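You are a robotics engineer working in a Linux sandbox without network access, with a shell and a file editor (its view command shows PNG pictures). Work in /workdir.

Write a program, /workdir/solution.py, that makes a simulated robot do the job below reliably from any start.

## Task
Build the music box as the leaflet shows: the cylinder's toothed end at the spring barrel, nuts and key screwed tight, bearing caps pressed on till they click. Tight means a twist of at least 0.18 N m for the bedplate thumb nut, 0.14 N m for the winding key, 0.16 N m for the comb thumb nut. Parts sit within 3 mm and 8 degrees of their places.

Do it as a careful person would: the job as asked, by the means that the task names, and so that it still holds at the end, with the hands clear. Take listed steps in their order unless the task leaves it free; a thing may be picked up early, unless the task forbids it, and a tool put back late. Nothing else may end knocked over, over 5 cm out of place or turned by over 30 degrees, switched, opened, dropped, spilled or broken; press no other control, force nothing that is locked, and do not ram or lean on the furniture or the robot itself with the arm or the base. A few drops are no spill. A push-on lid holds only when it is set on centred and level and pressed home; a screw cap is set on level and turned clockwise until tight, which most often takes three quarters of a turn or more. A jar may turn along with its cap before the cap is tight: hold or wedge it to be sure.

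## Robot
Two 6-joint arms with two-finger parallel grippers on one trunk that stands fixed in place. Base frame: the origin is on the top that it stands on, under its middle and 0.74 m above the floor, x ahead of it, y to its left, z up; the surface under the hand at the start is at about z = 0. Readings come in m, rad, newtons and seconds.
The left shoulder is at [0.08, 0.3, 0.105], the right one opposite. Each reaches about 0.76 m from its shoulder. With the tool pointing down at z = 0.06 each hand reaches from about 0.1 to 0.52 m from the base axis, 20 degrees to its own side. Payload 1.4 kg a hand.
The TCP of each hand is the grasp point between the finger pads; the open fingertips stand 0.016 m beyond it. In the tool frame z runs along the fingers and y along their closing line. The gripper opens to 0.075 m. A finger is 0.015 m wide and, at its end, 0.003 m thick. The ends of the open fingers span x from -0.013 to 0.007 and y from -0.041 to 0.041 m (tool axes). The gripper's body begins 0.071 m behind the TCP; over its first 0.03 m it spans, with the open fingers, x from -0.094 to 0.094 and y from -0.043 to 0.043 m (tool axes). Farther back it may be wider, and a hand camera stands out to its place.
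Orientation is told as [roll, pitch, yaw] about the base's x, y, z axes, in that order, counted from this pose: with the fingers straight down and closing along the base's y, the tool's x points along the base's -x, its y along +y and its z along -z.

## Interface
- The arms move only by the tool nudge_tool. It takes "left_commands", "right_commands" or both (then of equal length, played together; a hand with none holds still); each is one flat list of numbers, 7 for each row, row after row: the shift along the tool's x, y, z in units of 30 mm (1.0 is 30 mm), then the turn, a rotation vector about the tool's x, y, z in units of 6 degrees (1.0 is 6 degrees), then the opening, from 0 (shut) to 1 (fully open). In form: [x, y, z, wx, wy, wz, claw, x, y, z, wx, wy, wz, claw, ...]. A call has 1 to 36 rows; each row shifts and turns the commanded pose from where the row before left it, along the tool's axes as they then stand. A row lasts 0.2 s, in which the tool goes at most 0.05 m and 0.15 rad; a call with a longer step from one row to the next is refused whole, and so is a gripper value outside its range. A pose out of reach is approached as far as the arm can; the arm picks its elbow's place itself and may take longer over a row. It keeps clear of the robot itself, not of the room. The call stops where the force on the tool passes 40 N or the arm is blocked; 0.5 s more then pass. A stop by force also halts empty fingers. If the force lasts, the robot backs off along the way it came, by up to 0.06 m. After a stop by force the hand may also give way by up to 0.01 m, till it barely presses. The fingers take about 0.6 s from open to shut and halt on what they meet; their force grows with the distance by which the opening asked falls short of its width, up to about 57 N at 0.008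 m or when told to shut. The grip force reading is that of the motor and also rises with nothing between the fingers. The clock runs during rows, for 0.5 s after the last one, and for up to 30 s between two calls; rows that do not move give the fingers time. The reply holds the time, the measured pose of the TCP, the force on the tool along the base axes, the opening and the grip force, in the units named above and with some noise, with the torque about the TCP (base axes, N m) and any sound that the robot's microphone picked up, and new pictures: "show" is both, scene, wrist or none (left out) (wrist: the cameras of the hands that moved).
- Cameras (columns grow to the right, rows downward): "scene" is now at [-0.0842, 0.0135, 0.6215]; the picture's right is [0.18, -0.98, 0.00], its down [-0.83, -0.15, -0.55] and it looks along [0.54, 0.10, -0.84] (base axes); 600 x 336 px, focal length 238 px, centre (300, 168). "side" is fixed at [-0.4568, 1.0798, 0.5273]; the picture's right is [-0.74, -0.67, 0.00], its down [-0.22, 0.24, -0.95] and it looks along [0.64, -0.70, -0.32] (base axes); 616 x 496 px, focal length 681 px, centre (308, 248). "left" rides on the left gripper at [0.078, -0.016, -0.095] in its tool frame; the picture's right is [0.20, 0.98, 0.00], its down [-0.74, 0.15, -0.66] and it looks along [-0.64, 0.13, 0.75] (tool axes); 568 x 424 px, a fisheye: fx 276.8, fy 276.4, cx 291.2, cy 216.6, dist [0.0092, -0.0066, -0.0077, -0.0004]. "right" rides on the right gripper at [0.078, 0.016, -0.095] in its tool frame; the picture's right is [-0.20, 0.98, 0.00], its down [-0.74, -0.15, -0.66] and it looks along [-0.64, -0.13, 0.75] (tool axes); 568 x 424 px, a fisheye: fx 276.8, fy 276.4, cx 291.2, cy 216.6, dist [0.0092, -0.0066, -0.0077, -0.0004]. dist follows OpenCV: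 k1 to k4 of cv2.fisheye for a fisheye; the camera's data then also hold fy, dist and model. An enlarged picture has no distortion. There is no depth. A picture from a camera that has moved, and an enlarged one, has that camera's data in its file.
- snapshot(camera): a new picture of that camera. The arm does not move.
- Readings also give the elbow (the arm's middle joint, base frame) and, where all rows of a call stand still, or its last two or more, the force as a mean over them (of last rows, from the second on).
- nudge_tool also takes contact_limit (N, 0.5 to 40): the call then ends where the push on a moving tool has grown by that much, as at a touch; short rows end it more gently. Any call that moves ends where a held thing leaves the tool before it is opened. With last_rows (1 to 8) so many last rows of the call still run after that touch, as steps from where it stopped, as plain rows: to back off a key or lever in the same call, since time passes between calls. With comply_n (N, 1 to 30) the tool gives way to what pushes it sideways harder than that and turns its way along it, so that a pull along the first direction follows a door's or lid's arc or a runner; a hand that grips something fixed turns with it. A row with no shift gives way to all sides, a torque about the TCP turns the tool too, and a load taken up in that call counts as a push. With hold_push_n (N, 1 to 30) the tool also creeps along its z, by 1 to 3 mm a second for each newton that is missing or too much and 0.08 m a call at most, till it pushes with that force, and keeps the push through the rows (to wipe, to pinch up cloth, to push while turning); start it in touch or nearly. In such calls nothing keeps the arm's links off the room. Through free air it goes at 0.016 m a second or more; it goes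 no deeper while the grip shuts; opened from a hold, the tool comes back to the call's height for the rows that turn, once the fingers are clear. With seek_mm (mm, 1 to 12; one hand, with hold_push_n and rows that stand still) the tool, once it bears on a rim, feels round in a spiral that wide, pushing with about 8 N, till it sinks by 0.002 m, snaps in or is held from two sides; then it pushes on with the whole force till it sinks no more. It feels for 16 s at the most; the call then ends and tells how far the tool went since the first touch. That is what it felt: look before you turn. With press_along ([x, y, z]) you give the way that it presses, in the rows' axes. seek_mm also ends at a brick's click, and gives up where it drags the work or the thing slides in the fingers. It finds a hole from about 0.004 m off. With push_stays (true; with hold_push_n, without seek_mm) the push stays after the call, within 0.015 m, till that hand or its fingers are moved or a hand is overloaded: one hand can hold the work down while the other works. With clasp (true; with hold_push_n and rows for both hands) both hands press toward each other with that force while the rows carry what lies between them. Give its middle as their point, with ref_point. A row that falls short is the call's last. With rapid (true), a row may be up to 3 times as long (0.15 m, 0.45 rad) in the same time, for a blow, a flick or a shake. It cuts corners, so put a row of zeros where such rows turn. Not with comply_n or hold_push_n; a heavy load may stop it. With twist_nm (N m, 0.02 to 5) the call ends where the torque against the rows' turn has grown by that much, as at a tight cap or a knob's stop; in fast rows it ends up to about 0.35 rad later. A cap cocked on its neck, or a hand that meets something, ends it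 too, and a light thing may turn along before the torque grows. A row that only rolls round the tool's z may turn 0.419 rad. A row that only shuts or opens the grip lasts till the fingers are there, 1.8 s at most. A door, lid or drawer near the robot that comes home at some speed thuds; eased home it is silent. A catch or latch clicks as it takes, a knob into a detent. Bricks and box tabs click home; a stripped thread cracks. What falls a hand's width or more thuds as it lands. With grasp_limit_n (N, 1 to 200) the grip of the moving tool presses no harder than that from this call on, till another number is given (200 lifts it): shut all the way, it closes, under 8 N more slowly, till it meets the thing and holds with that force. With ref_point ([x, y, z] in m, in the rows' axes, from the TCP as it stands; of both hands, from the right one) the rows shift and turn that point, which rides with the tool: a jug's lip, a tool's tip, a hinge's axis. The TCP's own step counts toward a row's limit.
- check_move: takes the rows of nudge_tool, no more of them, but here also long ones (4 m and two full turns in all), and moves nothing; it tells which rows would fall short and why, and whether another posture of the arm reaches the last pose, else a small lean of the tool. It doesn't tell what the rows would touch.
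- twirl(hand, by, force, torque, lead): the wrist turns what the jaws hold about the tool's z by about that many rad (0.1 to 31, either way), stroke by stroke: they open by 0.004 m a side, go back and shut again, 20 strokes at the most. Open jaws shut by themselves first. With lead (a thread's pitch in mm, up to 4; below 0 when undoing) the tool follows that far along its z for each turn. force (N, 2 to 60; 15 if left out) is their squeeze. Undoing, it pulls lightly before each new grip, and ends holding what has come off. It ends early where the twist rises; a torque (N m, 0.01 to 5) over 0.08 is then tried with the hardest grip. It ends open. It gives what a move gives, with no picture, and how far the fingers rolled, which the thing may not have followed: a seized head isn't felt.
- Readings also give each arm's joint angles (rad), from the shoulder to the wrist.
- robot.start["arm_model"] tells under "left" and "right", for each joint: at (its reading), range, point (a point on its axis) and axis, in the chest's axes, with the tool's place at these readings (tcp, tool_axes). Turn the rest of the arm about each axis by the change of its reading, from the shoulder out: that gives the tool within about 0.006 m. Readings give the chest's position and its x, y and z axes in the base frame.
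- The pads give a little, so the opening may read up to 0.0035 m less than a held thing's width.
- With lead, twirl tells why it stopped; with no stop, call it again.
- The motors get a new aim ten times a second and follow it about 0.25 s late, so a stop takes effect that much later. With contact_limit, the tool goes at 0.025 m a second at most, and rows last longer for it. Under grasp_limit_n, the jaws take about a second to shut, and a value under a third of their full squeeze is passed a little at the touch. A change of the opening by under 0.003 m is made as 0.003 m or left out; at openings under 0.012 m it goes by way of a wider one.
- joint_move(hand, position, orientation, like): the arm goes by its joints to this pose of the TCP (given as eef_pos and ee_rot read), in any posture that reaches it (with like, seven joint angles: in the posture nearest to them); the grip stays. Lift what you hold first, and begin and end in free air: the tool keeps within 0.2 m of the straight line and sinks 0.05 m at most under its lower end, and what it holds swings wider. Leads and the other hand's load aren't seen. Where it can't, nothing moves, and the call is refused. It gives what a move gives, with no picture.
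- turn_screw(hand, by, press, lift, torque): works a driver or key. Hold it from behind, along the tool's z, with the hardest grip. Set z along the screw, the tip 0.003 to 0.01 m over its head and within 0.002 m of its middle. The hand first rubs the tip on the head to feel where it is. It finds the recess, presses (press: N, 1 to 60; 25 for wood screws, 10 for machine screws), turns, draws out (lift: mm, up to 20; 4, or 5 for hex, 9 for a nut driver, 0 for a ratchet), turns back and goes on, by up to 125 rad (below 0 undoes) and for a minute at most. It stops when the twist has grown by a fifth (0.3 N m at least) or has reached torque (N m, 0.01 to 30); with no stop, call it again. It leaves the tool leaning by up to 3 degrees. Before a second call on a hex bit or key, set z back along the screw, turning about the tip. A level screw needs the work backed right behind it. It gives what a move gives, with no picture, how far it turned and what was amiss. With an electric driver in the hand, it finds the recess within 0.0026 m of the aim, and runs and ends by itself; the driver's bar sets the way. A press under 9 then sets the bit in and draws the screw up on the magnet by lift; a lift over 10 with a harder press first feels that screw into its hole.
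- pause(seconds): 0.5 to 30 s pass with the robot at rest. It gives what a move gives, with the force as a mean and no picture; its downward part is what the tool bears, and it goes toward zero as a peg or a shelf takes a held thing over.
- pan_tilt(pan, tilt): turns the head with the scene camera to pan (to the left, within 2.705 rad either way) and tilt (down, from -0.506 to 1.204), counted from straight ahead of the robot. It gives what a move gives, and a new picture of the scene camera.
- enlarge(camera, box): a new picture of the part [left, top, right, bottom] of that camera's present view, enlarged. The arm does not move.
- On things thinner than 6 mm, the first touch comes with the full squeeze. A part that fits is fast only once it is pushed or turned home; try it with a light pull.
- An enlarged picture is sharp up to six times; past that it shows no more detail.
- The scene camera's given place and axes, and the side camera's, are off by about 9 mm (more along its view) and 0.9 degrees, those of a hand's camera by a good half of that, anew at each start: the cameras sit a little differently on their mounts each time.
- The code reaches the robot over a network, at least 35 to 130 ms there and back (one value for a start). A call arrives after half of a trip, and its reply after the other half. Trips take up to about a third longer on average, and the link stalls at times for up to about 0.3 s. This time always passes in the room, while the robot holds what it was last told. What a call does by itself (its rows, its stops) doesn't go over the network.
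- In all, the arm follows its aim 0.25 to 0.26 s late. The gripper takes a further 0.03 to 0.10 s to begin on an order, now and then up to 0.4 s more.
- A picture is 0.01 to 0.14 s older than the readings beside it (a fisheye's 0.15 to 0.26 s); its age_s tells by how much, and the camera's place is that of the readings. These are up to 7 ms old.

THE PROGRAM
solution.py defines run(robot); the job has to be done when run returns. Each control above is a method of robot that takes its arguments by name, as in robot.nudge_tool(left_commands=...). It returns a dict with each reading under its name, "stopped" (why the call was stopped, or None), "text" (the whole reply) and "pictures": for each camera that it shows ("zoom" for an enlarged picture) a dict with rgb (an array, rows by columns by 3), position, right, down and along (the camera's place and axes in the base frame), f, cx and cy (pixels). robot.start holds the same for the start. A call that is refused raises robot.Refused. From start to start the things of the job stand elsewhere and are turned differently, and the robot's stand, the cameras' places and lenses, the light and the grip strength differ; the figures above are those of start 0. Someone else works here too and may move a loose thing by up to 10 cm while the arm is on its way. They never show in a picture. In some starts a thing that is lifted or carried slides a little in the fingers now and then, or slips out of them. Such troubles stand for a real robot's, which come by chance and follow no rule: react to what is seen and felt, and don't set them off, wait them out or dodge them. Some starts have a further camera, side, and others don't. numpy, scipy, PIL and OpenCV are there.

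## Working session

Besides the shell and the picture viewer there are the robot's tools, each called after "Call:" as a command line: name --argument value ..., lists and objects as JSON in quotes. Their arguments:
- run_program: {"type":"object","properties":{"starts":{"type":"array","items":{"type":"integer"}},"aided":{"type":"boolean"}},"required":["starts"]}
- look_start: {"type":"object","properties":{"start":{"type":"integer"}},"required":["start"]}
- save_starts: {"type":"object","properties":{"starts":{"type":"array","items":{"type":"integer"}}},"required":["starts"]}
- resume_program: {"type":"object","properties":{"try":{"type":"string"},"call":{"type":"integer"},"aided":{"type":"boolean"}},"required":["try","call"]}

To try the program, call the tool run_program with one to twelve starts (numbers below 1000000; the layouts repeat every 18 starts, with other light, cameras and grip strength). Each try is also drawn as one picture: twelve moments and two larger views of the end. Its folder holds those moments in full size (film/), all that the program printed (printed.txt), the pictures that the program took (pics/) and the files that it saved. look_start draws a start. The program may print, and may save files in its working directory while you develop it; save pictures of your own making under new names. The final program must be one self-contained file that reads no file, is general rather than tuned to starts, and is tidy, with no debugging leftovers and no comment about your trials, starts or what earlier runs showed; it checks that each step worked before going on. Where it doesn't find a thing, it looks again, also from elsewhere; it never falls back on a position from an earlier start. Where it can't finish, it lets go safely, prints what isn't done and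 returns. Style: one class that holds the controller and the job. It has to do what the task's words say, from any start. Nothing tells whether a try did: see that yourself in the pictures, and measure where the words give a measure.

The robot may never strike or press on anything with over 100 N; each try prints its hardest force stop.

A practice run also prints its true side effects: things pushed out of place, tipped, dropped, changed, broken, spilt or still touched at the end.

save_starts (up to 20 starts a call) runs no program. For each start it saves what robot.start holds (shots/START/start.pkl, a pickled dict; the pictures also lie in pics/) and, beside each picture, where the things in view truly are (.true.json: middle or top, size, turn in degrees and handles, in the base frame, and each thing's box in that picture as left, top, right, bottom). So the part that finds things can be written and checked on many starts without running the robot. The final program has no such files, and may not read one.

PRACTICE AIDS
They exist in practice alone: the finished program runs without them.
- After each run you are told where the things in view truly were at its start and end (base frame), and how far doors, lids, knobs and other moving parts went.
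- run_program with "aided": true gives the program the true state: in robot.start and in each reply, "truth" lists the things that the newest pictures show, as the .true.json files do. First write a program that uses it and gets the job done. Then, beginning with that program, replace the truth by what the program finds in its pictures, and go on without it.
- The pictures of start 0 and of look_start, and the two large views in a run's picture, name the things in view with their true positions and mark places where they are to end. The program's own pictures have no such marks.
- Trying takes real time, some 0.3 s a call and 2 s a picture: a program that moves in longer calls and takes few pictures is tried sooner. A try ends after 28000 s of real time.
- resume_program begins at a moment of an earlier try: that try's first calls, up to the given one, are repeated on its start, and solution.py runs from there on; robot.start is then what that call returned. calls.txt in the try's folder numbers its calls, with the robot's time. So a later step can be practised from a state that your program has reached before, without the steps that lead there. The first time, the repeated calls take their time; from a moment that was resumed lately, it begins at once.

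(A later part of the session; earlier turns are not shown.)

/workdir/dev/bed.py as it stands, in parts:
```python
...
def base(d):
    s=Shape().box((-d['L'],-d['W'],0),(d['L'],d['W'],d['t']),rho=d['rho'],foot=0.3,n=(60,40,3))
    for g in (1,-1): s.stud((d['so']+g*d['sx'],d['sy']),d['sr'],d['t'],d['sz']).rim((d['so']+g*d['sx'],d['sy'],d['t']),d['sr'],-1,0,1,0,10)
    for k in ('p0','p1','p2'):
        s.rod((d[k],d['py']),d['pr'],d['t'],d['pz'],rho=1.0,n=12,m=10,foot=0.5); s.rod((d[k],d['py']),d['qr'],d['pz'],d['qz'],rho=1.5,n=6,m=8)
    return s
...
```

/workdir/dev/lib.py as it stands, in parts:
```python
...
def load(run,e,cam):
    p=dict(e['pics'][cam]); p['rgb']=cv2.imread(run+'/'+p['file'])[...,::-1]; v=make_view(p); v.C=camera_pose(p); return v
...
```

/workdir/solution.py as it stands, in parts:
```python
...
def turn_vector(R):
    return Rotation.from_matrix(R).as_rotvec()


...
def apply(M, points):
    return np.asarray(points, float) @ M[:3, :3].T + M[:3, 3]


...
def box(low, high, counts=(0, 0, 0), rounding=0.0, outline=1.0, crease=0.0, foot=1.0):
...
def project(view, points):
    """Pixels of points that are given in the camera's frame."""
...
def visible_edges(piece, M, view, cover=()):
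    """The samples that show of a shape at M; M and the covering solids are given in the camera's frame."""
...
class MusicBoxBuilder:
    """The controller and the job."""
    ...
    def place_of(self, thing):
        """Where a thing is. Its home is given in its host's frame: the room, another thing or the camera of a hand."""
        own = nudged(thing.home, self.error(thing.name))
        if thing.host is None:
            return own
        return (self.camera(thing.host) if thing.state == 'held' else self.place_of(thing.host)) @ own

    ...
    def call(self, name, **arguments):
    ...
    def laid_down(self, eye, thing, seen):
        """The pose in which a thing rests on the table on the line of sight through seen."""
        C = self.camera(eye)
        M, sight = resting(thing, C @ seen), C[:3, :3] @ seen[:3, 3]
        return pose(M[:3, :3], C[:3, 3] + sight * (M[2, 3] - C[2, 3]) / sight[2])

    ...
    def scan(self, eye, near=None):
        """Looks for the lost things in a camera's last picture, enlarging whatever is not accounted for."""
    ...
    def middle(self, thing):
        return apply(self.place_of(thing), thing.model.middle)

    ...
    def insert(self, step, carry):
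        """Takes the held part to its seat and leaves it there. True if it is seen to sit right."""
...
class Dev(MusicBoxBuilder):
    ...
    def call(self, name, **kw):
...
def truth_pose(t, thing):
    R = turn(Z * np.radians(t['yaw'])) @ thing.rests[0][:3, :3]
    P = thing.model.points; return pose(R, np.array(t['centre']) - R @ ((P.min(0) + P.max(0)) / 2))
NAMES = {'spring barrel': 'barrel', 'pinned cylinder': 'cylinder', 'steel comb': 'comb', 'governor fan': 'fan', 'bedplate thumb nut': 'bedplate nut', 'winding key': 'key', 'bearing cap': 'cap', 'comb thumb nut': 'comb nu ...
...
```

Call:
run_program --starts '[108,109,110,111,112,113,114,115,116]' --aided true

```text
start 108: the program crashed; ended at 18 s after 51 calls; force stops 0; side effects: none; picture: runs/038_start108/film.png
truly, at the start (base frame, m): bedplate middle [0.457, 0.401, 0.026], turned -86.0 degrees; spring barrel middle [0.342, 0.457, 0.012], turned 11.0 degrees; pinned cylinder middle [0.459, -0.19, 0.018], turned -93.0 degrees; steel comb middle [0.356, -0.125, 0.006], turned 7.0 degrees; governor middle [0.434, -0.375, 0.024], turned -89.0 degrees; governor fan middle [0.361, -0.313, 0.007], turned 63.0 degrees; large bell middle [0.594, -0.176, 0.013], turned 179.0 degrees; middle bell middle [0.17, 0.104, 0.013], turned -142.0 degrees; small bell middle [0.293, -0.356, 0.013], turned -140.0 degrees; bedplate thumb nut middle [0.327, 0.279, 0.009], turned 177.0 degrees; bedplate thumb nut middle [0.256, 0.279, 0.009], turned -54.0 degrees; winding key middle [0.229, 0.213, 0.007], turned -20.0 degrees; bearing cap middle [0.244, 0.418, 0.008], turned -125.0 degrees; bearing cap middle [0.123, 0.358, 0.008], turned 119.0 degrees; comb thumb nut middle [0.262, -0.179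, 0.009], turned -93.0 degrees; comb thumb nut middle [0.355, -0.227, 0.009], turned -150.0 degrees
truly, at the end (base frame, m): bedplate middle [0.457, 0.401, 0.026], turned -86.0 degrees; spring barrel middle [0.342, 0.457, 0.012], turned 11.0 degrees; pinned cylinder middle [0.459, -0.19, 0.018], turned -93.0 degrees; steel comb middle [0.356, -0.125, 0.006], turned 7.0 degrees; governor middle [0.434, -0.375, 0.024], turned -89.0 degrees; governor fan middle [0.361, -0.313, 0.007], turned 63.0 degrees; large bell middle [0.594, -0.176, 0.013], turned 179.0 degrees; middle bell middle [0.17, 0.104, 0.013], turned -142.0 degrees; small bell middle [0.293, -0.356, 0.013], turned -140.0 degrees; bedplate thumb nut middle [0.327, 0.279, 0.009], turned 177.0 degrees; bedplate thumb nut middle [0.256, 0.279, 0.009], turned -54.0 degrees; winding key middle [0.229, 0.213, 0.007], turned -20.0 degrees; bearing cap middle [0.244, 0.418, 0.008], turned -125.0 degrees; bearing cap middle [0.123, 0.358, 0.008], turned 119.0 degrees; comb thumb nut middle [0.262, -0.179, 0.009], turned -93.0 degrees; comb thumb nut middle [0.355, -0.227, 0.009], turned -150.0 degrees
Traceback (most recent call last):
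  File "solution.py", line 1843, in run
    s.save('head')
    ~~~~~~^^^^^^^^
  File "solution.py", line 1778, in save
    pickle.dump(d, open('state_%d.pkl' % NOW.n, 'wb'))
    ~~~~~~~~~~~^^^^^^^^^^^^^^^^^^^^^^^^^^^^^^^^^^^^^^^
AttributeError: Can't get local object 'run.<locals>.<lambda>'

start 109: the program crashed; ended at 18 s after 58 calls; force stops 0; side effects: none; picture: runs/038_start109/film.png
truly, at the start (base frame, m): bedplate middle [0.47, 0.185, 0.026], turned -90.0 degrees; spring barrel middle [0.357, 0.214, 0.012], turned -37.0 degrees; pinned cylinder middle [0.602, -0.415, 0.018], turned 150.0 degrees; steel comb middle [0.379, -0.365, 0.006], turned -16.0 degrees; governor middle [0.4, -0.509, 0.024], turned 58.0 degrees; governor fan middle [0.399, -0.435, 0.007], turned -154.0 degrees; large bell middle [0.237, 0.03, 0.013], turned -16.0 degrees; middle bell middle [0.244, -0.421, 0.013], turned 1.0 degrees; small bell middle [0.255, -0.164, 0.013], turned -24.0 degrees; bedplate thumb nut middle [0.306, 0.08, 0.009], turned 108.0 degrees; bedplate thumb nut middle [0.269, 0.126, 0.009], turned 83.0 degrees; winding key middle [0.078, -0.01, 0.007], turned 98.0 degrees; bearing cap middle [0.2, 0.145, 0.008], turned 24.0 degrees; bearing cap middle [0.372, 0.316, 0.008], turned 85.0 degrees; comb thumb nut middle [0.455, -0.431, 0.009], turned 52.0 degrees; comb thumb nut middle [0.536, -0.512, 0.009], turned 25.0 degrees
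truly, at the end (base frame, m): bedplate middle [0.47, 0.185, 0.026], turned -90.0 degrees; spring barrel middle [0.357, 0.214, 0.012], turned -37.0 degrees; pinned cylinder middle [0.602, -0.415, 0.018], turned 150.0 degrees; steel comb middle [0.379, -0.365, 0.006], turned -16.0 degrees; governor middle [0.4, -0.509, 0.024], turned 58.0 degrees; governor fan middle [0.399, -0.435, 0.007], turned -154.0 degrees; large bell middle [0.237, 0.03, 0.013], turned -16.0 degrees; middle bell middle [0.244, -0.421, 0.013], turned 1.0 degrees; small bell middle [0.255, -0.164, 0.013], turned -24.0 degrees; bedplate thumb nut middle [0.306, 0.08, 0.009], turned 108.0 degrees; bedplate thumb nut middle [0.269, 0.126, 0.009], turned 83.0 degrees; winding key middle [0.078, -0.01, 0.007], turned 98.0 degrees; bearing cap middle [0.2, 0.145, 0.008], turned 24.0 degrees; bearing cap middle [0.372, 0.316, 0.008], turned 85.0 degrees; comb thumb nut middle [0.455, -0.431, 0.009], turned 52.0 degrees; comb thumb nut middle [0.536, -0.512, 0.009], turned 25.0 degrees
Traceback (most recent call last):
  File "solution.py", line 1843, in run
    s.save('head')
    ~~~~~~^^^^^^^^
  File "solution.py", line 1778, in save
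    pickle.dump(d, open('state_%d.pkl' % NOW.n, 'wb'))
    ~~~~~~~~~~~^^^^^^^^^^^^^^^^^^^^^^^^^^^^^^^^^^^^^^^
AttributeError: Can't get local object 'run.<locals>.<lambda>'

start 110: the program crashed; ended at 15 s after 55 calls; force stops 0; side effects: none; picture: runs/038_start110/film.png
truly, at the start (base frame, m): bedplate middle [0.466, 0.588, 0.026], turned -89.0 degrees; spring barrel middle [0.36, 0.69, 0.012], turned 152.0 degrees; pinned cylinder middle [0.538, -0.002, 0.018], turned -99.0 degrees; steel comb middle [0.231, 0.108, 0.006], turned 84.0 degrees; governor middle [0.42, -0.018, 0.024], turned -27.0 degrees; governor fan middle [0.274, -0.048, 0.007], turned 111.0 degrees; large bell middle [0.436, -0.137, 0.013], turned 30.0 degrees; middle bell middle [0.125, -0.037, 0.013], turned 169.0 degrees; small bell middle [0.629, -0.151, 0.013], turned -136.0 degrees; bedplate thumb nut middle [0.26, 0.46, 0.009], turned 62.0 degrees; bedplate thumb nut middle [0.32, 0.464, 0.009], turned -122.0 degrees; winding key middle [0.233, 0.554, 0.007], turned 4.0 degrees; bearing cap middle [0.314, 0.528, 0.008], turned -3.0 degrees; bearing cap middle [0.229, 0.716, 0.008], turned 23.0 degrees; comb thumb nut middle [0.476, 0.085, 0.009], turned 112.0 degrees; comb thumb nut middle [0.346, -0.231, 0.009], turned 65.0 degrees
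truly, at the end (base frame, m): bedplate middle [0.466, 0.588, 0.026], turned -89.0 degrees; spring barrel middle [0.36, 0.69, 0.012], turned 152.0 degrees; pinned cylinder middle [0.538, -0.002, 0.018], turned -99.0 degrees; steel comb middle [0.231, 0.108, 0.006], turned 84.0 degrees; governor middle [0.42, -0.018, 0.024], turned -27.0 degrees; governor fan middle [0.274, -0.048, 0.007], turned 111.0 degrees; large bell middle [0.436, -0.137, 0.013], turned 30.0 degrees; middle bell middle [0.125, -0.037, 0.013], turned 169.0 degrees; small bell middle [0.629, -0.151, 0.013], turned -136.0 degrees; bedplate thumb nut middle [0.26, 0.46, 0.009], turned 62.0 degrees; bedplate thumb nut middle [0.32, 0.464, 0.009], turned -122.0 degrees; winding key middle [0.233, 0.554, 0.007], turned 4.0 degrees; bearing cap middle [0.314, 0.528, 0.008], turned -3.0 degrees; bearing cap middle [0.229, 0.716, 0.008], turned 23.0 degrees; comb thumb nut middle [0.476, 0.085, 0.009], turned 112.0 degrees; comb thumb nut middle [0.346, -0.231, 0.009], turned 65.0 degrees
Traceback (most recent call last):
  File "solution.py", line 1843, in run
    s.save('head')
    ~~~~~~^^^^^^^^
  File "solution.py", line 1778, in save
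    pickle.dump(d, open('state_%d.pkl' % NOW.n, 'wb'))
    ~~~~~~~~~~~^^^^^^^^^^^^^^^^^^^^^^^^^^^^^^^^^^^^^^^
AttributeError: Can't get local object 'run.<locals>.<lambda>'

start 111: the program crashed; ended at 21 s after 55 calls; force stops 0; side effects: none; picture: runs/038_start111/film.png
truly, at the start (base frame, m): bedplate middle [0.478, 0.664, 0.026], turned 85.0 degrees; spring barrel middle [0.34, 0.728, 0.012], turned 69.0 degrees; pinned cylinder middle [0.491, -0.028, 0.018], turned -92.0 degrees; steel comb middle [0.418, 0.039, 0.006], turned 101.0 degrees; governor middle [0.354, 0.057, 0.024], turned -127.0 degrees; governor fan middle [0.394, -0.17, 0.007], turned -153.0 degrees; large bell middle [0.172, 0.257, 0.013], turned 174.0 degrees; middle bell middle [0.661, -0.065, 0.013], turned 33.0 degrees; small bell middle [0.226, 0.035, 0.013], turned -111.0 degrees; bedplate thumb nut middle [0.309, 0.554, 0.009], turned 13.0 degrees; bedplate thumb nut middle [0.292, 0.492, 0.009], turned 7.0 degrees; winding key middle [0.229, 0.52, 0.007], turned -142.0 degrees; bearing cap middle [0.196, 0.446, 0.008], turned -113.0 degrees; bearing cap middle [0.252, 0.632, 0.008], turned -126.0 degrees; comb thumb nut middle [0.297, -0.048, 0.009], turned -22.0 degrees; comb thumb nut middle [0.495, -0.156, 0.009], turned 173.0 degrees
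truly, at the end (base frame, m): bedplate middle [0.478, 0.664, 0.026], turned 85.0 degrees; spring barrel middle [0.34, 0.728, 0.012], turned 69.0 degrees; pinned cylinder middle [0.491, -0.028, 0.018], turned -92.0 degrees; steel comb middle [0.418, 0.039, 0.006], turned 101.0 degrees; governor middle [0.354, 0.057, 0.024], turned -127.0 degrees; governor fan middle [0.394, -0.17, 0.007], turned -153.0 degrees; large bell middle [0.172, 0.257, 0.013], turned 174.0 degrees; middle bell middle [0.661, -0.065, 0.013], turned 33.0 degrees; small bell middle [0.226, 0.035, 0.013], turned -111.0 degrees; bedplate thumb nut middle [0.309, 0.554, 0.009], turned 13.0 degrees; bedplate thumb nut middle [0.292, 0.492, 0.009], turned 7.0 degrees; winding key middle [0.229, 0.52, 0.007], turned -142.0 degrees; bearing cap middle [0.196, 0.446, 0.008], turned -113.0 degrees; bearing cap middle [0.252, 0.632, 0.008], turned -126.0 degrees; comb thumb nut middle [0.297, -0.048, 0.009], turned -22.0 degrees; comb thumb nut middle [0.495, -0.156, 0.009], turned 173.0 degrees
Traceback (most recent call last):
  File "solution.py", line 1843, in run
    s.save('head')
    ~~~~~~^^^^^^^^
  File "solution.py", line 1778, in save
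    pickle.dump(d, open('state_%d.pkl' % NOW.n, 'wb'))
    ~~~~~~~~~~~^^^^^^^^^^^^^^^^^^^^^^^^^^^^^^^^^^^^^^^
AttributeError: Can't get local object 'run.<locals>.<lambda>'

start 112: the program crashed; ended at 19 s after 55 calls; force stops 0; side effects: none; picture: runs/038_start112/film.png
truly, at the start (base frame, m): bedplate middle [0.467, 0.581, 0.026], turned -93.0 degrees; spring barrel middle [0.34, 0.71, 0.012], turned 172.0 degrees; pinned cylinder middle [0.627, 0.029, 0.018], turned 6.0 degrees; steel comb middle [0.532, -0.145, 0.006], turned 158.0 degrees; governor middle [0.319, -0.239, 0.024], turned 167.0 degrees; governor fan middle [0.202, -0.037, 0.007], turned 0.0 degrees; large bell middle [0.333, -0.073, 0.013], turned -72.0 degrees; middle bell middle [0.208, 0.141, 0.013], turned -28.0 degrees; small bell middle [0.25, -0.08, 0.013], turned 10.0 degrees; bedplate thumb nut middle [0.321, 0.531, 0.009], turned -115.0 degrees; bedplate thumb nut middle [0.261, 0.541, 0.009], turned 6.0 degrees; winding key middle [0.174, 0.393, 0.007], turned 48.0 degrees; bearing cap middle [0.253, 0.591, 0.008], turned -111.0 degrees; bearing cap middle [0.233, 0.649, 0.008], turned -39.0 degrees; comb thumb nut middle [0.374, 0.066, 0.009], turned -120.0 degrees; comb thumb nut middle [0.446, -0.224, 0.009], turned 46.0 degrees
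truly, at the end (base frame, m): bedplate middle [0.467, 0.581, 0.026], turned -93.0 degrees; spring barrel middle [0.34, 0.71, 0.012], turned 172.0 degrees; pinned cylinder middle [0.627, 0.029, 0.018], turned 6.0 degrees; steel comb middle [0.532, -0.145, 0.006], turned 158.0 degrees; governor middle [0.319, -0.239, 0.024], turned 167.0 degrees; governor fan middle [0.202, -0.037, 0.007], turned 0.0 degrees; large bell middle [0.333, -0.073, 0.013], turned -72.0 degrees; middle bell middle [0.208, 0.141, 0.013], turned -28.0 degrees; small bell middle [0.25, -0.08, 0.013], turned 10.0 degrees; bedplate thumb nut middle [0.321, 0.531, 0.009], turned -115.0 degrees; bedplate thumb nut middle [0.261, 0.541, 0.009], turned 6.0 degrees; winding key middle [0.174, 0.393, 0.007], turned 48.0 degrees; bearing cap middle [0.253, 0.591, 0.008], turned -111.0 degrees; bearing cap middle [0.233, 0.649, 0.008], turned -39.0 degrees; comb thumb nut middle [0.374, 0.066, 0.009], turned -120.0 degrees; comb thumb nut middle [0.446, -0.224, 0.009], turned 46.0 degrees
Traceback (most recent call last):
  File "solution.py", line 1843, in run
    s.save('head')
    ~~~~~~^^^^^^^^
  File "solution.py", line 1778, in save
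    pickle.dump(d, open('state_%d.pkl' % NOW.n, 'wb'))
    ~~~~~~~~~~~^^^^^^^^^^^^^^^^^^^^^^^^^^^^^^^^^^^^^^^
AttributeError: Can't get local object 'run.<locals>.<lambda>'

start 113: the program crashed; ended at 18 s after 57 calls; force stops 0; side effects: none; picture: runs/038_start113/film.png
truly, at the start (base frame, m): bedplate middle [0.456, 0.663, 0.026], turned -85.0 degrees; spring barrel middle [0.31, 0.808, 0.012], turned -128.0 degrees; pinned cylinder middle [0.5, 0.035, 0.018], turned -146.0 degrees; steel comb middle [0.551, -0.145, 0.006], turned 139.0 degrees; governor middle [0.382, 0.086, 0.024], turned 85.0 degrees; governor fan middle [0.357, -0.183, 0.007], turned -60.0 degrees; large bell middle [0.22, 0.057, 0.013], turned 143.0 degrees; middle bell middle [0.291, -0.033, 0.013], turned -125.0 degrees; small bell middle [0.193, 0.142, 0.013], turned 93.0 degrees; bedplate thumb nut middle [0.349, 0.563, 0.009], turned 118.0 degrees; bedplate thumb nut middle [0.336, 0.514, 0.009], turned 174.0 degrees; winding key middle [0.23, 0.535, 0.007], turned 124.0 degrees; bearing cap middle [0.1, 0.527, 0.008], turned 93.0 degrees; bearing cap middle [0.227, 0.708, 0.008], turned -100.0 degrees; comb thumb nut middle [0.307, 0.057, 0.009], turned 30.0 degrees; comb thumb nut middle [0.441, -0.053, 0.009], turned 64.0 degrees
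truly, at the end (base frame, m): bedplate middle [0.456, 0.663, 0.026], turned -85.0 degrees; spring barrel middle [0.31, 0.808, 0.012], turned -128.0 degrees; pinned cylinder middle [0.5, 0.035, 0.018], turned -146.0 degrees; steel comb middle [0.551, -0.145, 0.006], turned 139.0 degrees; governor middle [0.382, 0.086, 0.024], turned 85.0 degrees; governor fan middle [0.357, -0.183, 0.007], turned -60.0 degrees; large bell middle [0.22, 0.057, 0.013], turned 143.0 degrees; middle bell middle [0.291, -0.033, 0.013], turned -125.0 degrees; small bell middle [0.193, 0.142, 0.013], turned 93.0 degrees; bedplate thumb nut middle [0.349, 0.563, 0.009], turned 118.0 degrees; bedplate thumb nut middle [0.336, 0.514, 0.009], turned 174.0 degrees; winding key middle [0.23, 0.535, 0.007], turned 124.0 degrees; bearing cap middle [0.1, 0.527, 0.008], turned 93.0 degrees; bearing cap middle [0.227, 0.708, 0.008], turned -100.0 degrees; comb thumb nut middle [0.307, 0.057, 0.009], turned 30.0 degrees; comb thumb nut middle [0.441, -0.053, 0.009], turned 64.0 degrees
Traceback (most recent call last):
  File "solution.py", line 1843, in run
    s.save('head')
    ~~~~~~^^^^^^^^
  File "solution.py", line 1778, in save
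    pickle.dump(d, open('state_%d.pkl' % NOW.n, 'wb'))
    ~~~~~~~~~~~^^^^^^^^^^^^^^^^^^^^^^^^^^^^^^^^^^^^^^^
AttributeError: Can't get local object 'run.<locals>.<lambda>'

start 114: the program crashed; ended at 23 s after 54 calls; force stops 0; side effects: none; picture: runs/038_start114/film.png
truly, at the start (base frame, m): bedplate middle [0.47, 0.535, 0.026], turned -90.0 degrees; spring barrel middle [0.317, 0.634, 0.012], turned -50.0 degrees; pinned cylinder middle [0.608, -0.061, 0.018], turned -69.0 degrees; steel comb middle [0.424, -0.004, 0.006], turned -18.0 degrees; governor middle [0.316, -0.022, 0.024], turned 91.0 degrees; governor fan middle [0.192, -0.092, 0.007], turned 59.0 degrees; large bell middle [0.219, 0.241, 0.013], turned -134.0 degrees; middle bell middle [0.173, 0.004, 0.013], turned -90.0 degrees; small bell middle [0.303, -0.07, 0.013], turned 169.0 degrees; bedplate thumb nut middle [0.253, 0.321, 0.009], turned -105.0 degrees; bedplate thumb nut middle [0.368, 0.497, 0.009], turned -71.0 degrees; winding key middle [0.231, 0.393, 0.007], turned -141.0 degrees; bearing cap middle [0.195, 0.53, 0.008], turned -150.0 degrees; bearing cap middle [0.269, 0.704, 0.008], turned -111.0 degrees; comb thumb nut middle [0.392, -0.127, 0.009], turned 7.0 degrees; comb thumb nut middle [0.506, -0.164, 0.009], turned -114.0 degrees
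truly, at the end (base frame, m): bedplate middle [0.47, 0.535, 0.026], turned -90.0 degrees; spring barrel middle [0.317, 0.634, 0.012], turned -50.0 degrees; pinned cylinder middle [0.608, -0.061, 0.018], turned -69.0 degrees; steel comb middle [0.424, -0.004, 0.006], turned -18.0 degrees; governor middle [0.316, -0.022, 0.024], turned 91.0 degrees; governor fan middle [0.192, -0.092, 0.007], turned 59.0 degrees; large bell middle [0.219, 0.241, 0.013], turned -134.0 degrees; middle bell middle [0.173, 0.004, 0.013], turned -90.0 degrees; small bell middle [0.303, -0.07, 0.013], turned 169.0 degrees; bedplate thumb nut middle [0.253, 0.321, 0.009], turned -105.0 degrees; bedplate thumb nut middle [0.368, 0.497, 0.009], turned -71.0 degrees; winding key middle [0.231, 0.393, 0.007], turned -141.0 degrees; bearing cap middle [0.195, 0.53, 0.008], turned -150.0 degrees; bearing cap middle [0.269, 0.704, 0.008], turned -111.0 degrees; comb thumb nut middle [0.392, -0.127, 0.009], turned 7.0 degrees; comb thumb nut middle [0.506, -0.164, 0.009], turned -114.0 degrees
Traceback (most recent call last):
  File "solution.py", line 1843, in run
    s.save('head')
    ~~~~~~^^^^^^^^
  File "solution.py", line 1778, in save
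    pickle.dump(d, open('state_%d.pkl' % NOW.n, 'wb'))
    ~~~~~~~~~~~^^^^^^^^^^^^^^^^^^^^^^^^^^^^^^^^^^^^^^^
AttributeError: Can't get local object 'run.<locals>.<lambda>'

start 115: the program crashed; ended at 19 s after 49 calls; force stops 0; side effects: none; picture: runs/038_start115/film.png
truly, at the start (base frame, m): bedplate middle [0.602, 0.324, 0.026], turned -177.0 degrees; spring barrel middle [0.452, 0.454, 0.012], turned -5.0 degrees; pinned cylinder middle [0.57, -0.272, 0.018], turned 114.0 degrees; steel comb middle [0.209, 0.026, 0.006], turned 74.0 degrees; governor middle [0.439, -0.509, 0.024], turned -34.0 degrees; governor fan middle [0.327, -0.427, 0.007], turned 59.0 degrees; large bell middle [0.31, -0.225, 0.013], turned 105.0 degrees; middle bell middle [0.443, -0.247, 0.013], turned -140.0 degrees; small bell middle [0.353, -0.504, 0.013], turned -176.0 degrees; bedplate thumb nut middle [0.354, 0.229, 0.009], turned 62.0 degrees; bedplate thumb nut middle [0.279, 0.342, 0.009], turned -135.0 degrees; winding key middle [0.259, 0.202, 0.007], turned 27.0 degrees; bearing cap middle [0.364, 0.169, 0.008], turned 74.0 degrees; bearing cap middle [0.41, 0.268, 0.008], turned 24.0 degrees; comb thumb nut middle [0.396, -0.31, 0.009], turned -138.0 degrees; comb thumb nut middle [0.465, -0.408, 0.009], turned -44.0 degrees
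truly, at the end (base frame, m): bedplate middle [0.602, 0.324, 0.026], turned -177.0 degrees; spring barrel middle [0.452, 0.454, 0.012], turned -5.0 degrees; pinned cylinder middle [0.57, -0.272, 0.018], turned 114.0 degrees; steel comb middle [0.209, 0.026, 0.006], turned 74.0 degrees; governor middle [0.439, -0.509, 0.024], turned -34.0 degrees; governor fan middle [0.327, -0.427, 0.007], turned 59.0 degrees; large bell middle [0.31, -0.225, 0.013], turned 105.0 degrees; middle bell middle [0.443, -0.247, 0.013], turned -140.0 degrees; small bell middle [0.353, -0.504, 0.013], turned -176.0 degrees; bedplate thumb nut middle [0.354, 0.229, 0.009], turned 62.0 degrees; bedplate thumb nut middle [0.279, 0.342, 0.009], turned -135.0 degrees; winding key middle [0.259, 0.202, 0.007], turned 27.0 degrees; bearing cap middle [0.364, 0.169, 0.008], turned 74.0 degrees; bearing cap middle [0.41, 0.268, 0.008], turned 24.0 degrees; comb thumb nut middle [0.396, -0.31, 0.009], turned -138.0 degrees; comb thumb nut middle [0.465, -0.408, 0.009], turned -44.0 degrees
Traceback (most recent call last):
  File "solution.py", line 1843, in run
    s.save('head')
    ~~~~~~^^^^^^^^
  File "solution.py", line 1778, in save
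    pickle.dump(d, open('state_%d.pkl' % NOW.n, 'wb'))
    ~~~~~~~~~~~^^^^^^^^^^^^^^^^^^^^^^^^^^^^^^^^^^^^^^^
AttributeError: Can't get local object 'run.<locals>.<lambda>'

start 116: the program crashed; ended at 18 s after 55 calls; force stops 0; side effects: none; picture: runs/038_start116/film.png
truly, at the start (base frame, m): bedplate middle [0.383, 0.711, 0.026], turned 93.0 degrees; spring barrel middle [0.181, 0.799, 0.012], turned -66.0 degrees; pinned cylinder middle [0.377, 0.07, 0.018], turned -80.0 degrees; steel comb middle [0.537, -0.026, 0.006], turned -51.0 degrees; governor middle [0.147, 0.265, 0.024], turned -101.0 degrees; governor fan middle [0.238, -0.134, 0.007], turned -123.0 degrees; large bell middle [0.294, -0.033, 0.013], turned 14.0 degrees; middle bell middle [0.233, 0.123, 0.013], turned 78.0 degrees; small bell middle [0.296, 0.036, 0.013], turned -18.0 degrees; bedplate thumb nut middle [0.33, 0.519, 0.009], turned -120.0 degrees; bedplate thumb nut middle [0.283, 0.63, 0.009], turned 68.0 degrees; winding key middle [-0.007, 0.459, 0.007], turned 8.0 degrees; bearing cap middle [0.117, 0.495, 0.008], turned 137.0 degrees; bearing cap middle [0.24, 0.759, 0.008], turned 17.0 degrees; comb thumb nut middle [0.444, -0.004, 0.009], turned 73.0 degrees; comb thumb nut middle [0.245, -0.184, 0.009], turned 73.0 degrees
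truly, at the end (base frame, m): bedplate middle [0.383, 0.711, 0.026], turned 93.0 degrees; spring barrel middle [0.181, 0.799, 0.012], turned -66.0 degrees; pinned cylinder middle [0.377, 0.07, 0.018], turned -80.0 degrees; steel comb middle [0.537, -0.026, 0.006], turned -51.0 degrees; governor middle [0.147, 0.265, 0.024], turned -101.0 degrees; governor fan middle [0.238, -0.134, 0.007], turned -123.0 degrees; large bell middle [0.294, -0.033, 0.013], turned 14.0 degrees; middle bell middle [0.233, 0.123, 0.013], turned 78.0 degrees; small bell middle [0.296, 0.036, 0.013], turned -18.0 degrees; bedplate thumb nut middle [0.33, 0.519, 0.009], turned -120.0 degrees; bedplate thumb nut middle [0.283, 0.63, 0.009], turned 68.0 degrees; winding key middle [-0.007, 0.459, 0.007], turned 8.0 degrees; bearing cap middle [0.117, 0.495, 0.008], turned 137.0 degrees; bearing cap middle [0.24, 0.759, 0.008], turned 17.0 degrees; comb thumb nut middle [0.444, -0.004, 0.009], turned 73.0 degrees; comb thumb nut middle [0.245, -0.184, 0.009], turned 73.0 degrees
Traceback (most recent call last):
  File "solution.py", line 1843, in run
    s.save('head')
    ~~~~~~^^^^^^^^
  File "solution.py", line 1778, in save
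    pickle.dump(d, open('state_%d.pkl' % NOW.n, 'wb'))
    ~~~~~~~~~~~^^^^^^^^^^^^^^^^^^^^^^^^^^^^^^^^^^^^^^^
AttributeError: Can't get local object 'run.<locals>.<lambda>'
```

```bash
cd /workdir
rm -rf runs/038_start*/pics; cat runs/038_start108/trace.txt | cut -c1-200; cat > dev/t_head.py <<'EOF'
import sys,os,pickle,json,time,glob; os.makedirs('/tmp/rp',exist_ok=True); os.chdir('/tmp/rp'); sys.path.insert(0,'/workdir/dev'); from mont import montage
exec(compile(open('/workdir/solution.py').read(),'solution.py','exec'))
class Head:
    class Refused(Exception): pass
    def __init__(s,d):
        s.d=d; s.start=pickle.load(open(d+'/start.pkl','rb')); s.log=pickle.load(open(d+'/log.pkl','rb')); s.pans=[e for e in s.log if e['name']=='pan_tilt']; s.k=0; s.zooms=0
    def pan_tilt(s,**k):
        e=s.pans[s.k]; s.k+=1; s.p=dict(e['pics']['scene']); s.p['rgb']=cv2.imread(s.d+'/'+s.p['file'])[...,::-1].copy()
        s.big=cv2.imread(s.d+'/mosaic_%d.jpg'%e['n'])[...,::-1].copy(); up=cv2.resize(s.p['rgb'],None,fx=6,fy=6,interpolation=cv2.INTER_CUBIC)
        for j in range(6):
            for i in range(6):
                sl=np.s_[j*336:(j+1)*336,i*600:(i+1)*600]
                if s.big[sl][20:-20,20:-20].max()<3: s.big[sl]=up[sl]
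        return dict(e,pictures={'scene':s.p})
    def enlarge(s,camera,box):
        s.zooms+=1; l,t=(int(round(6*v)) for v in box[:2]); w=int(round(6*(box[2]-box[0]))); h=int(round(w*336/600)); l=min(l,3600-w); t=min(t,2016-h); k=600/w
        im=cv2.resize(s.big[t:t+h,l:l+w],(600,336),interpolation=cv2.INTER_AREA)
        return dict(text='',pictures={'zoom':dict(s.p,rgb=im,f=s.p['f']*6*k,cx=(s.p['cx']*6-l)*k,cy=(s.p['cy']*6-t)*k)})
def truth_of(d):
    T={}
    for f in glob.glob('/workdir/shots/%d/pics/*.true.json'%(int(d.split('start')[-1])%18)):
        for t in json.load(open(f))['things']: T[(t['name'],tuple(t['centre']))]=dict(t,kind=NAMES.get(t['name'],t['name']))
    return list(T.values())
def check(s,T):
    out=[]
    for th in s.things[1:]:
        if th.state=='lost': out.append('LOST '+th.kind); continue
        m=s.middle(th); t=min([t for t in T if t['kind']==th.kind],key=lambda t:np.linalg.norm(m[:2]-t['centre'][:2])); e=np.linalg.norm(m[:2]-t['centre'][:2])
        R=truth_pose(t,th)[:3,:3]; sw=min(np.linalg.norm(turn_vector(R.T@s.place_of(th)[:3,:3]@L[:3,:3])) for L in th.likes)
        if e>0.04 or sw>0.35: out.append('WRONG %s %.0fmm %.0fdeg'%(th.kind,e*1e3,np.degrees(sw)))
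    return out
def draw(view,piece,M,crop=140):
    im=np.ascontiguousarray(view.rgb[...,::-1]).copy(); S=visible_edges(piece,M,view)
    for u,v in S.pixels: im[int(v),int(u)]=(255,0,255)
    c=project(view,apply(M,piece.middle)); return cv2.getRectSubPix(im,(crop,crop),(float(round(c[0]))+.5,float(round(c[1]))+.5))
if __name__=='__main__':
    ALL=[]
    for d in sorted(d for a in sys.argv[1:] for d in glob.glob('/workdir/runs/%s*'%a)):
        r=Head(d); s=MusicBoxBuilder(r); T=truth_of(d); old=s.try_spot; t=time.time(); rec=[]
        def ts(eye,view,th,spot,rest):
            f=old(eye,view,th,spot,rest); m=apply(s.laid_down(eye,th,f.pose),th.model.middle); n=min(T,key=lambda t:np.linalg.norm(m[:2]-t['centre'][:2]))
            rec.append((th.kind,n['kind'] if np.linalg.norm(m[:2]-n['centre'][:2])<0.035 else 'none',f.quality,f.share,draw(view,th.model,f.pose,200 if th.model.radius>0.04 else 100),d[-3:],int(rest[2,2]>0.5))); return f
        s.try_spot=ts
        for pan in range(2):
            s.call('pan_tilt'); s.scan(s.head); print(d[-3:],pan,'%.0fs'%(time.time()-t),r.zooms,s.base.state,check(s,T),flush=True)
        ALL+=rec
    pickle.dump(ALL,open('/tmp/rec_%s.pkl'%sys.argv[1],'wb'))
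EOF
(python3 dev/t_head.py 038_start10 038_start110 038_start111 & python3 dev/t_head.py 038_start11[2-6]; wait) 2>&1 | cut -c1-250
```

```text
[7]   see s base#0 0.74 n329 s0.9 [-0.6 -0.   0.8 -4.7 10.2  0. ]
[7]   see s bedplate#1 0.66 n363 s0.9 [-0.5 -0.3  0.6 -2.7 -9.8  0. ]
[7] base loose loose
[7] tile 5 5 (336, 600, 3) 1296.8 -1200.0 -672.0 [216.1 216.1] [300. 168.]
[8] base loose loose
[8] tile 4 4 (336, 600, 3) 1296.8 -600.0 -336.0 [216.1 216.1] [300. 168.]
[8] CHECKPOINT head clock 16.2 real 32
108 0 22s 31 loose ['LOST bedplate nut', 'LOST cap']
112 0 26s 34 loose ['LOST barrel', 'WRONG key 140mm 41deg', 'LOST cap', 'LOST bedplate nut', 'LOST cap']
112 1 31s 72 loose ['LOST barrel', 'WRONG key 140mm 41deg', 'LOST cap', 'LOST cap']
108 1 31s 70 loose []
113 0 20s 32 loose ['LOST barrel', 'WRONG key 254mm 31deg', 'WRONG cap 524mm 6deg']
109 0 23s 34 loose ['LOST governor', 'LOST comb nut', 'LOST middle bell']
113 1 25s 72 loose ['LOST barrel', 'WRONG key 255mm 31deg', 'WRONG cap 524mm 6deg']
109 1 29s 73 loose []
114 0 25s 34 loose ['LOST barrel', 'LOST cap', 'LOST cap']
110 0 24s 35 loose ['LOST barrel', 'WRONG key 271mm 83deg', 'LOST cap']
114 1 28s 74 loose ['LOST barrel', 'LOST cap', 'LOST cap']
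110 1 27s 75 loose ['LOST barrel', 'WRONG key 271mm 83deg', 'LOST cap']
115 0 23s 38 loose []
115 1 23s 38 loose []
111 0 26s 37 loose ['WRONG cylinder 11mm 180deg', 'LOST barrel', 'WRONG fan 1189mm 27deg', 'WRONG key 768mm 42deg', 'LOST bedplate nut', 'WRONG cap 610mm 22deg', 'LOST cap']
111 1 32s 77 loose ['WRONG cylinder 11mm 180deg', 'LOST barrel', 'WRONG fan 1188mm 27deg', 'WRONG key 769mm 42deg', 'WRONG bedplate nut 510mm 7deg', 'WRONG cap 610mm 22deg']
116 0 23s 32 loose ['LOST bedplate', 'WRONG cylinder 10mm 180deg', 'LOST bedplate nut', 'LOST cap', 'LOST cap']
116 1 28s 71 loose ['LOST bedplate', 'WRONG cylinder 10mm 180deg', 'WRONG cap 236mm 47deg', 'WRONG cap 144mm 47deg']
```

```bash
cd /workdir && wc -l src/* dev/*.py | tail -70
```

```text
   122 src/35_models.py
   152 src/40_parts.py
   293 src/50_core.py
   218 src/60_see.py
   119 src/70_plan.py
   314 src/80_act.py
    13 src/90_job.py
    10 dev/a1.py
    17 dev/a10.py
    10 dev/a11.py
    23 dev/a12.py
    23 dev/a13.py
    11 dev/a14.py
     7 dev/a15.py
     8 dev/a16.py
    10 dev/a17.py
    20 dev/a18.py
    32 dev/a19.py
    17 dev/a2.py
     7 dev/a20.py
    12 dev/a21.py
     7 dev/a22.py
    11 dev/a3.py
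    14 dev/a4.py
    10 dev/a5.py
    26 dev/a6.py
    11 dev/a7.py
    34 dev/a8.py
    24 dev/a9.py
    13 dev/b1.py
    39 dev/ba.py
    60 dev/bed.py
     6 dev/build.py
    19 dev/c1.py
     8 dev/c2.py
    28 dev/c3.py
    12 dev/c4.py
    12 dev/c5.py
    17 dev/c6.py
    11 dev/c7.py
     6 dev/ed.py
    30 dev/finger.py
   130 dev/fit.py
   133 dev/geo.py
    94 dev/harness.py
    20 dev/inhand.py
     8 dev/joints.py
    45 dev/kin.py
    46 dev/lib.py
    14 dev/mont.py
    18 dev/plot.py
    27 dev/probe.py
    29 dev/replay.py
    22 dev/show.py
    16 dev/stats.py
    10 dev/t_base.py
    47 dev/t_head.py
    14 dev/t_key.py
    11 dev/t_plan.py
    18 dev/ws.py
    17 dev/x_a.py
    24 dev/x_b.py
    11 dev/x_c.py
    11 dev/x_d.py
    11 dev/x_e.py
    28 dev/x_f.py
    29 dev/x_parts.py
    13 dev/x_reach.py
     6 dev/x_survey.py
  3152 total
```

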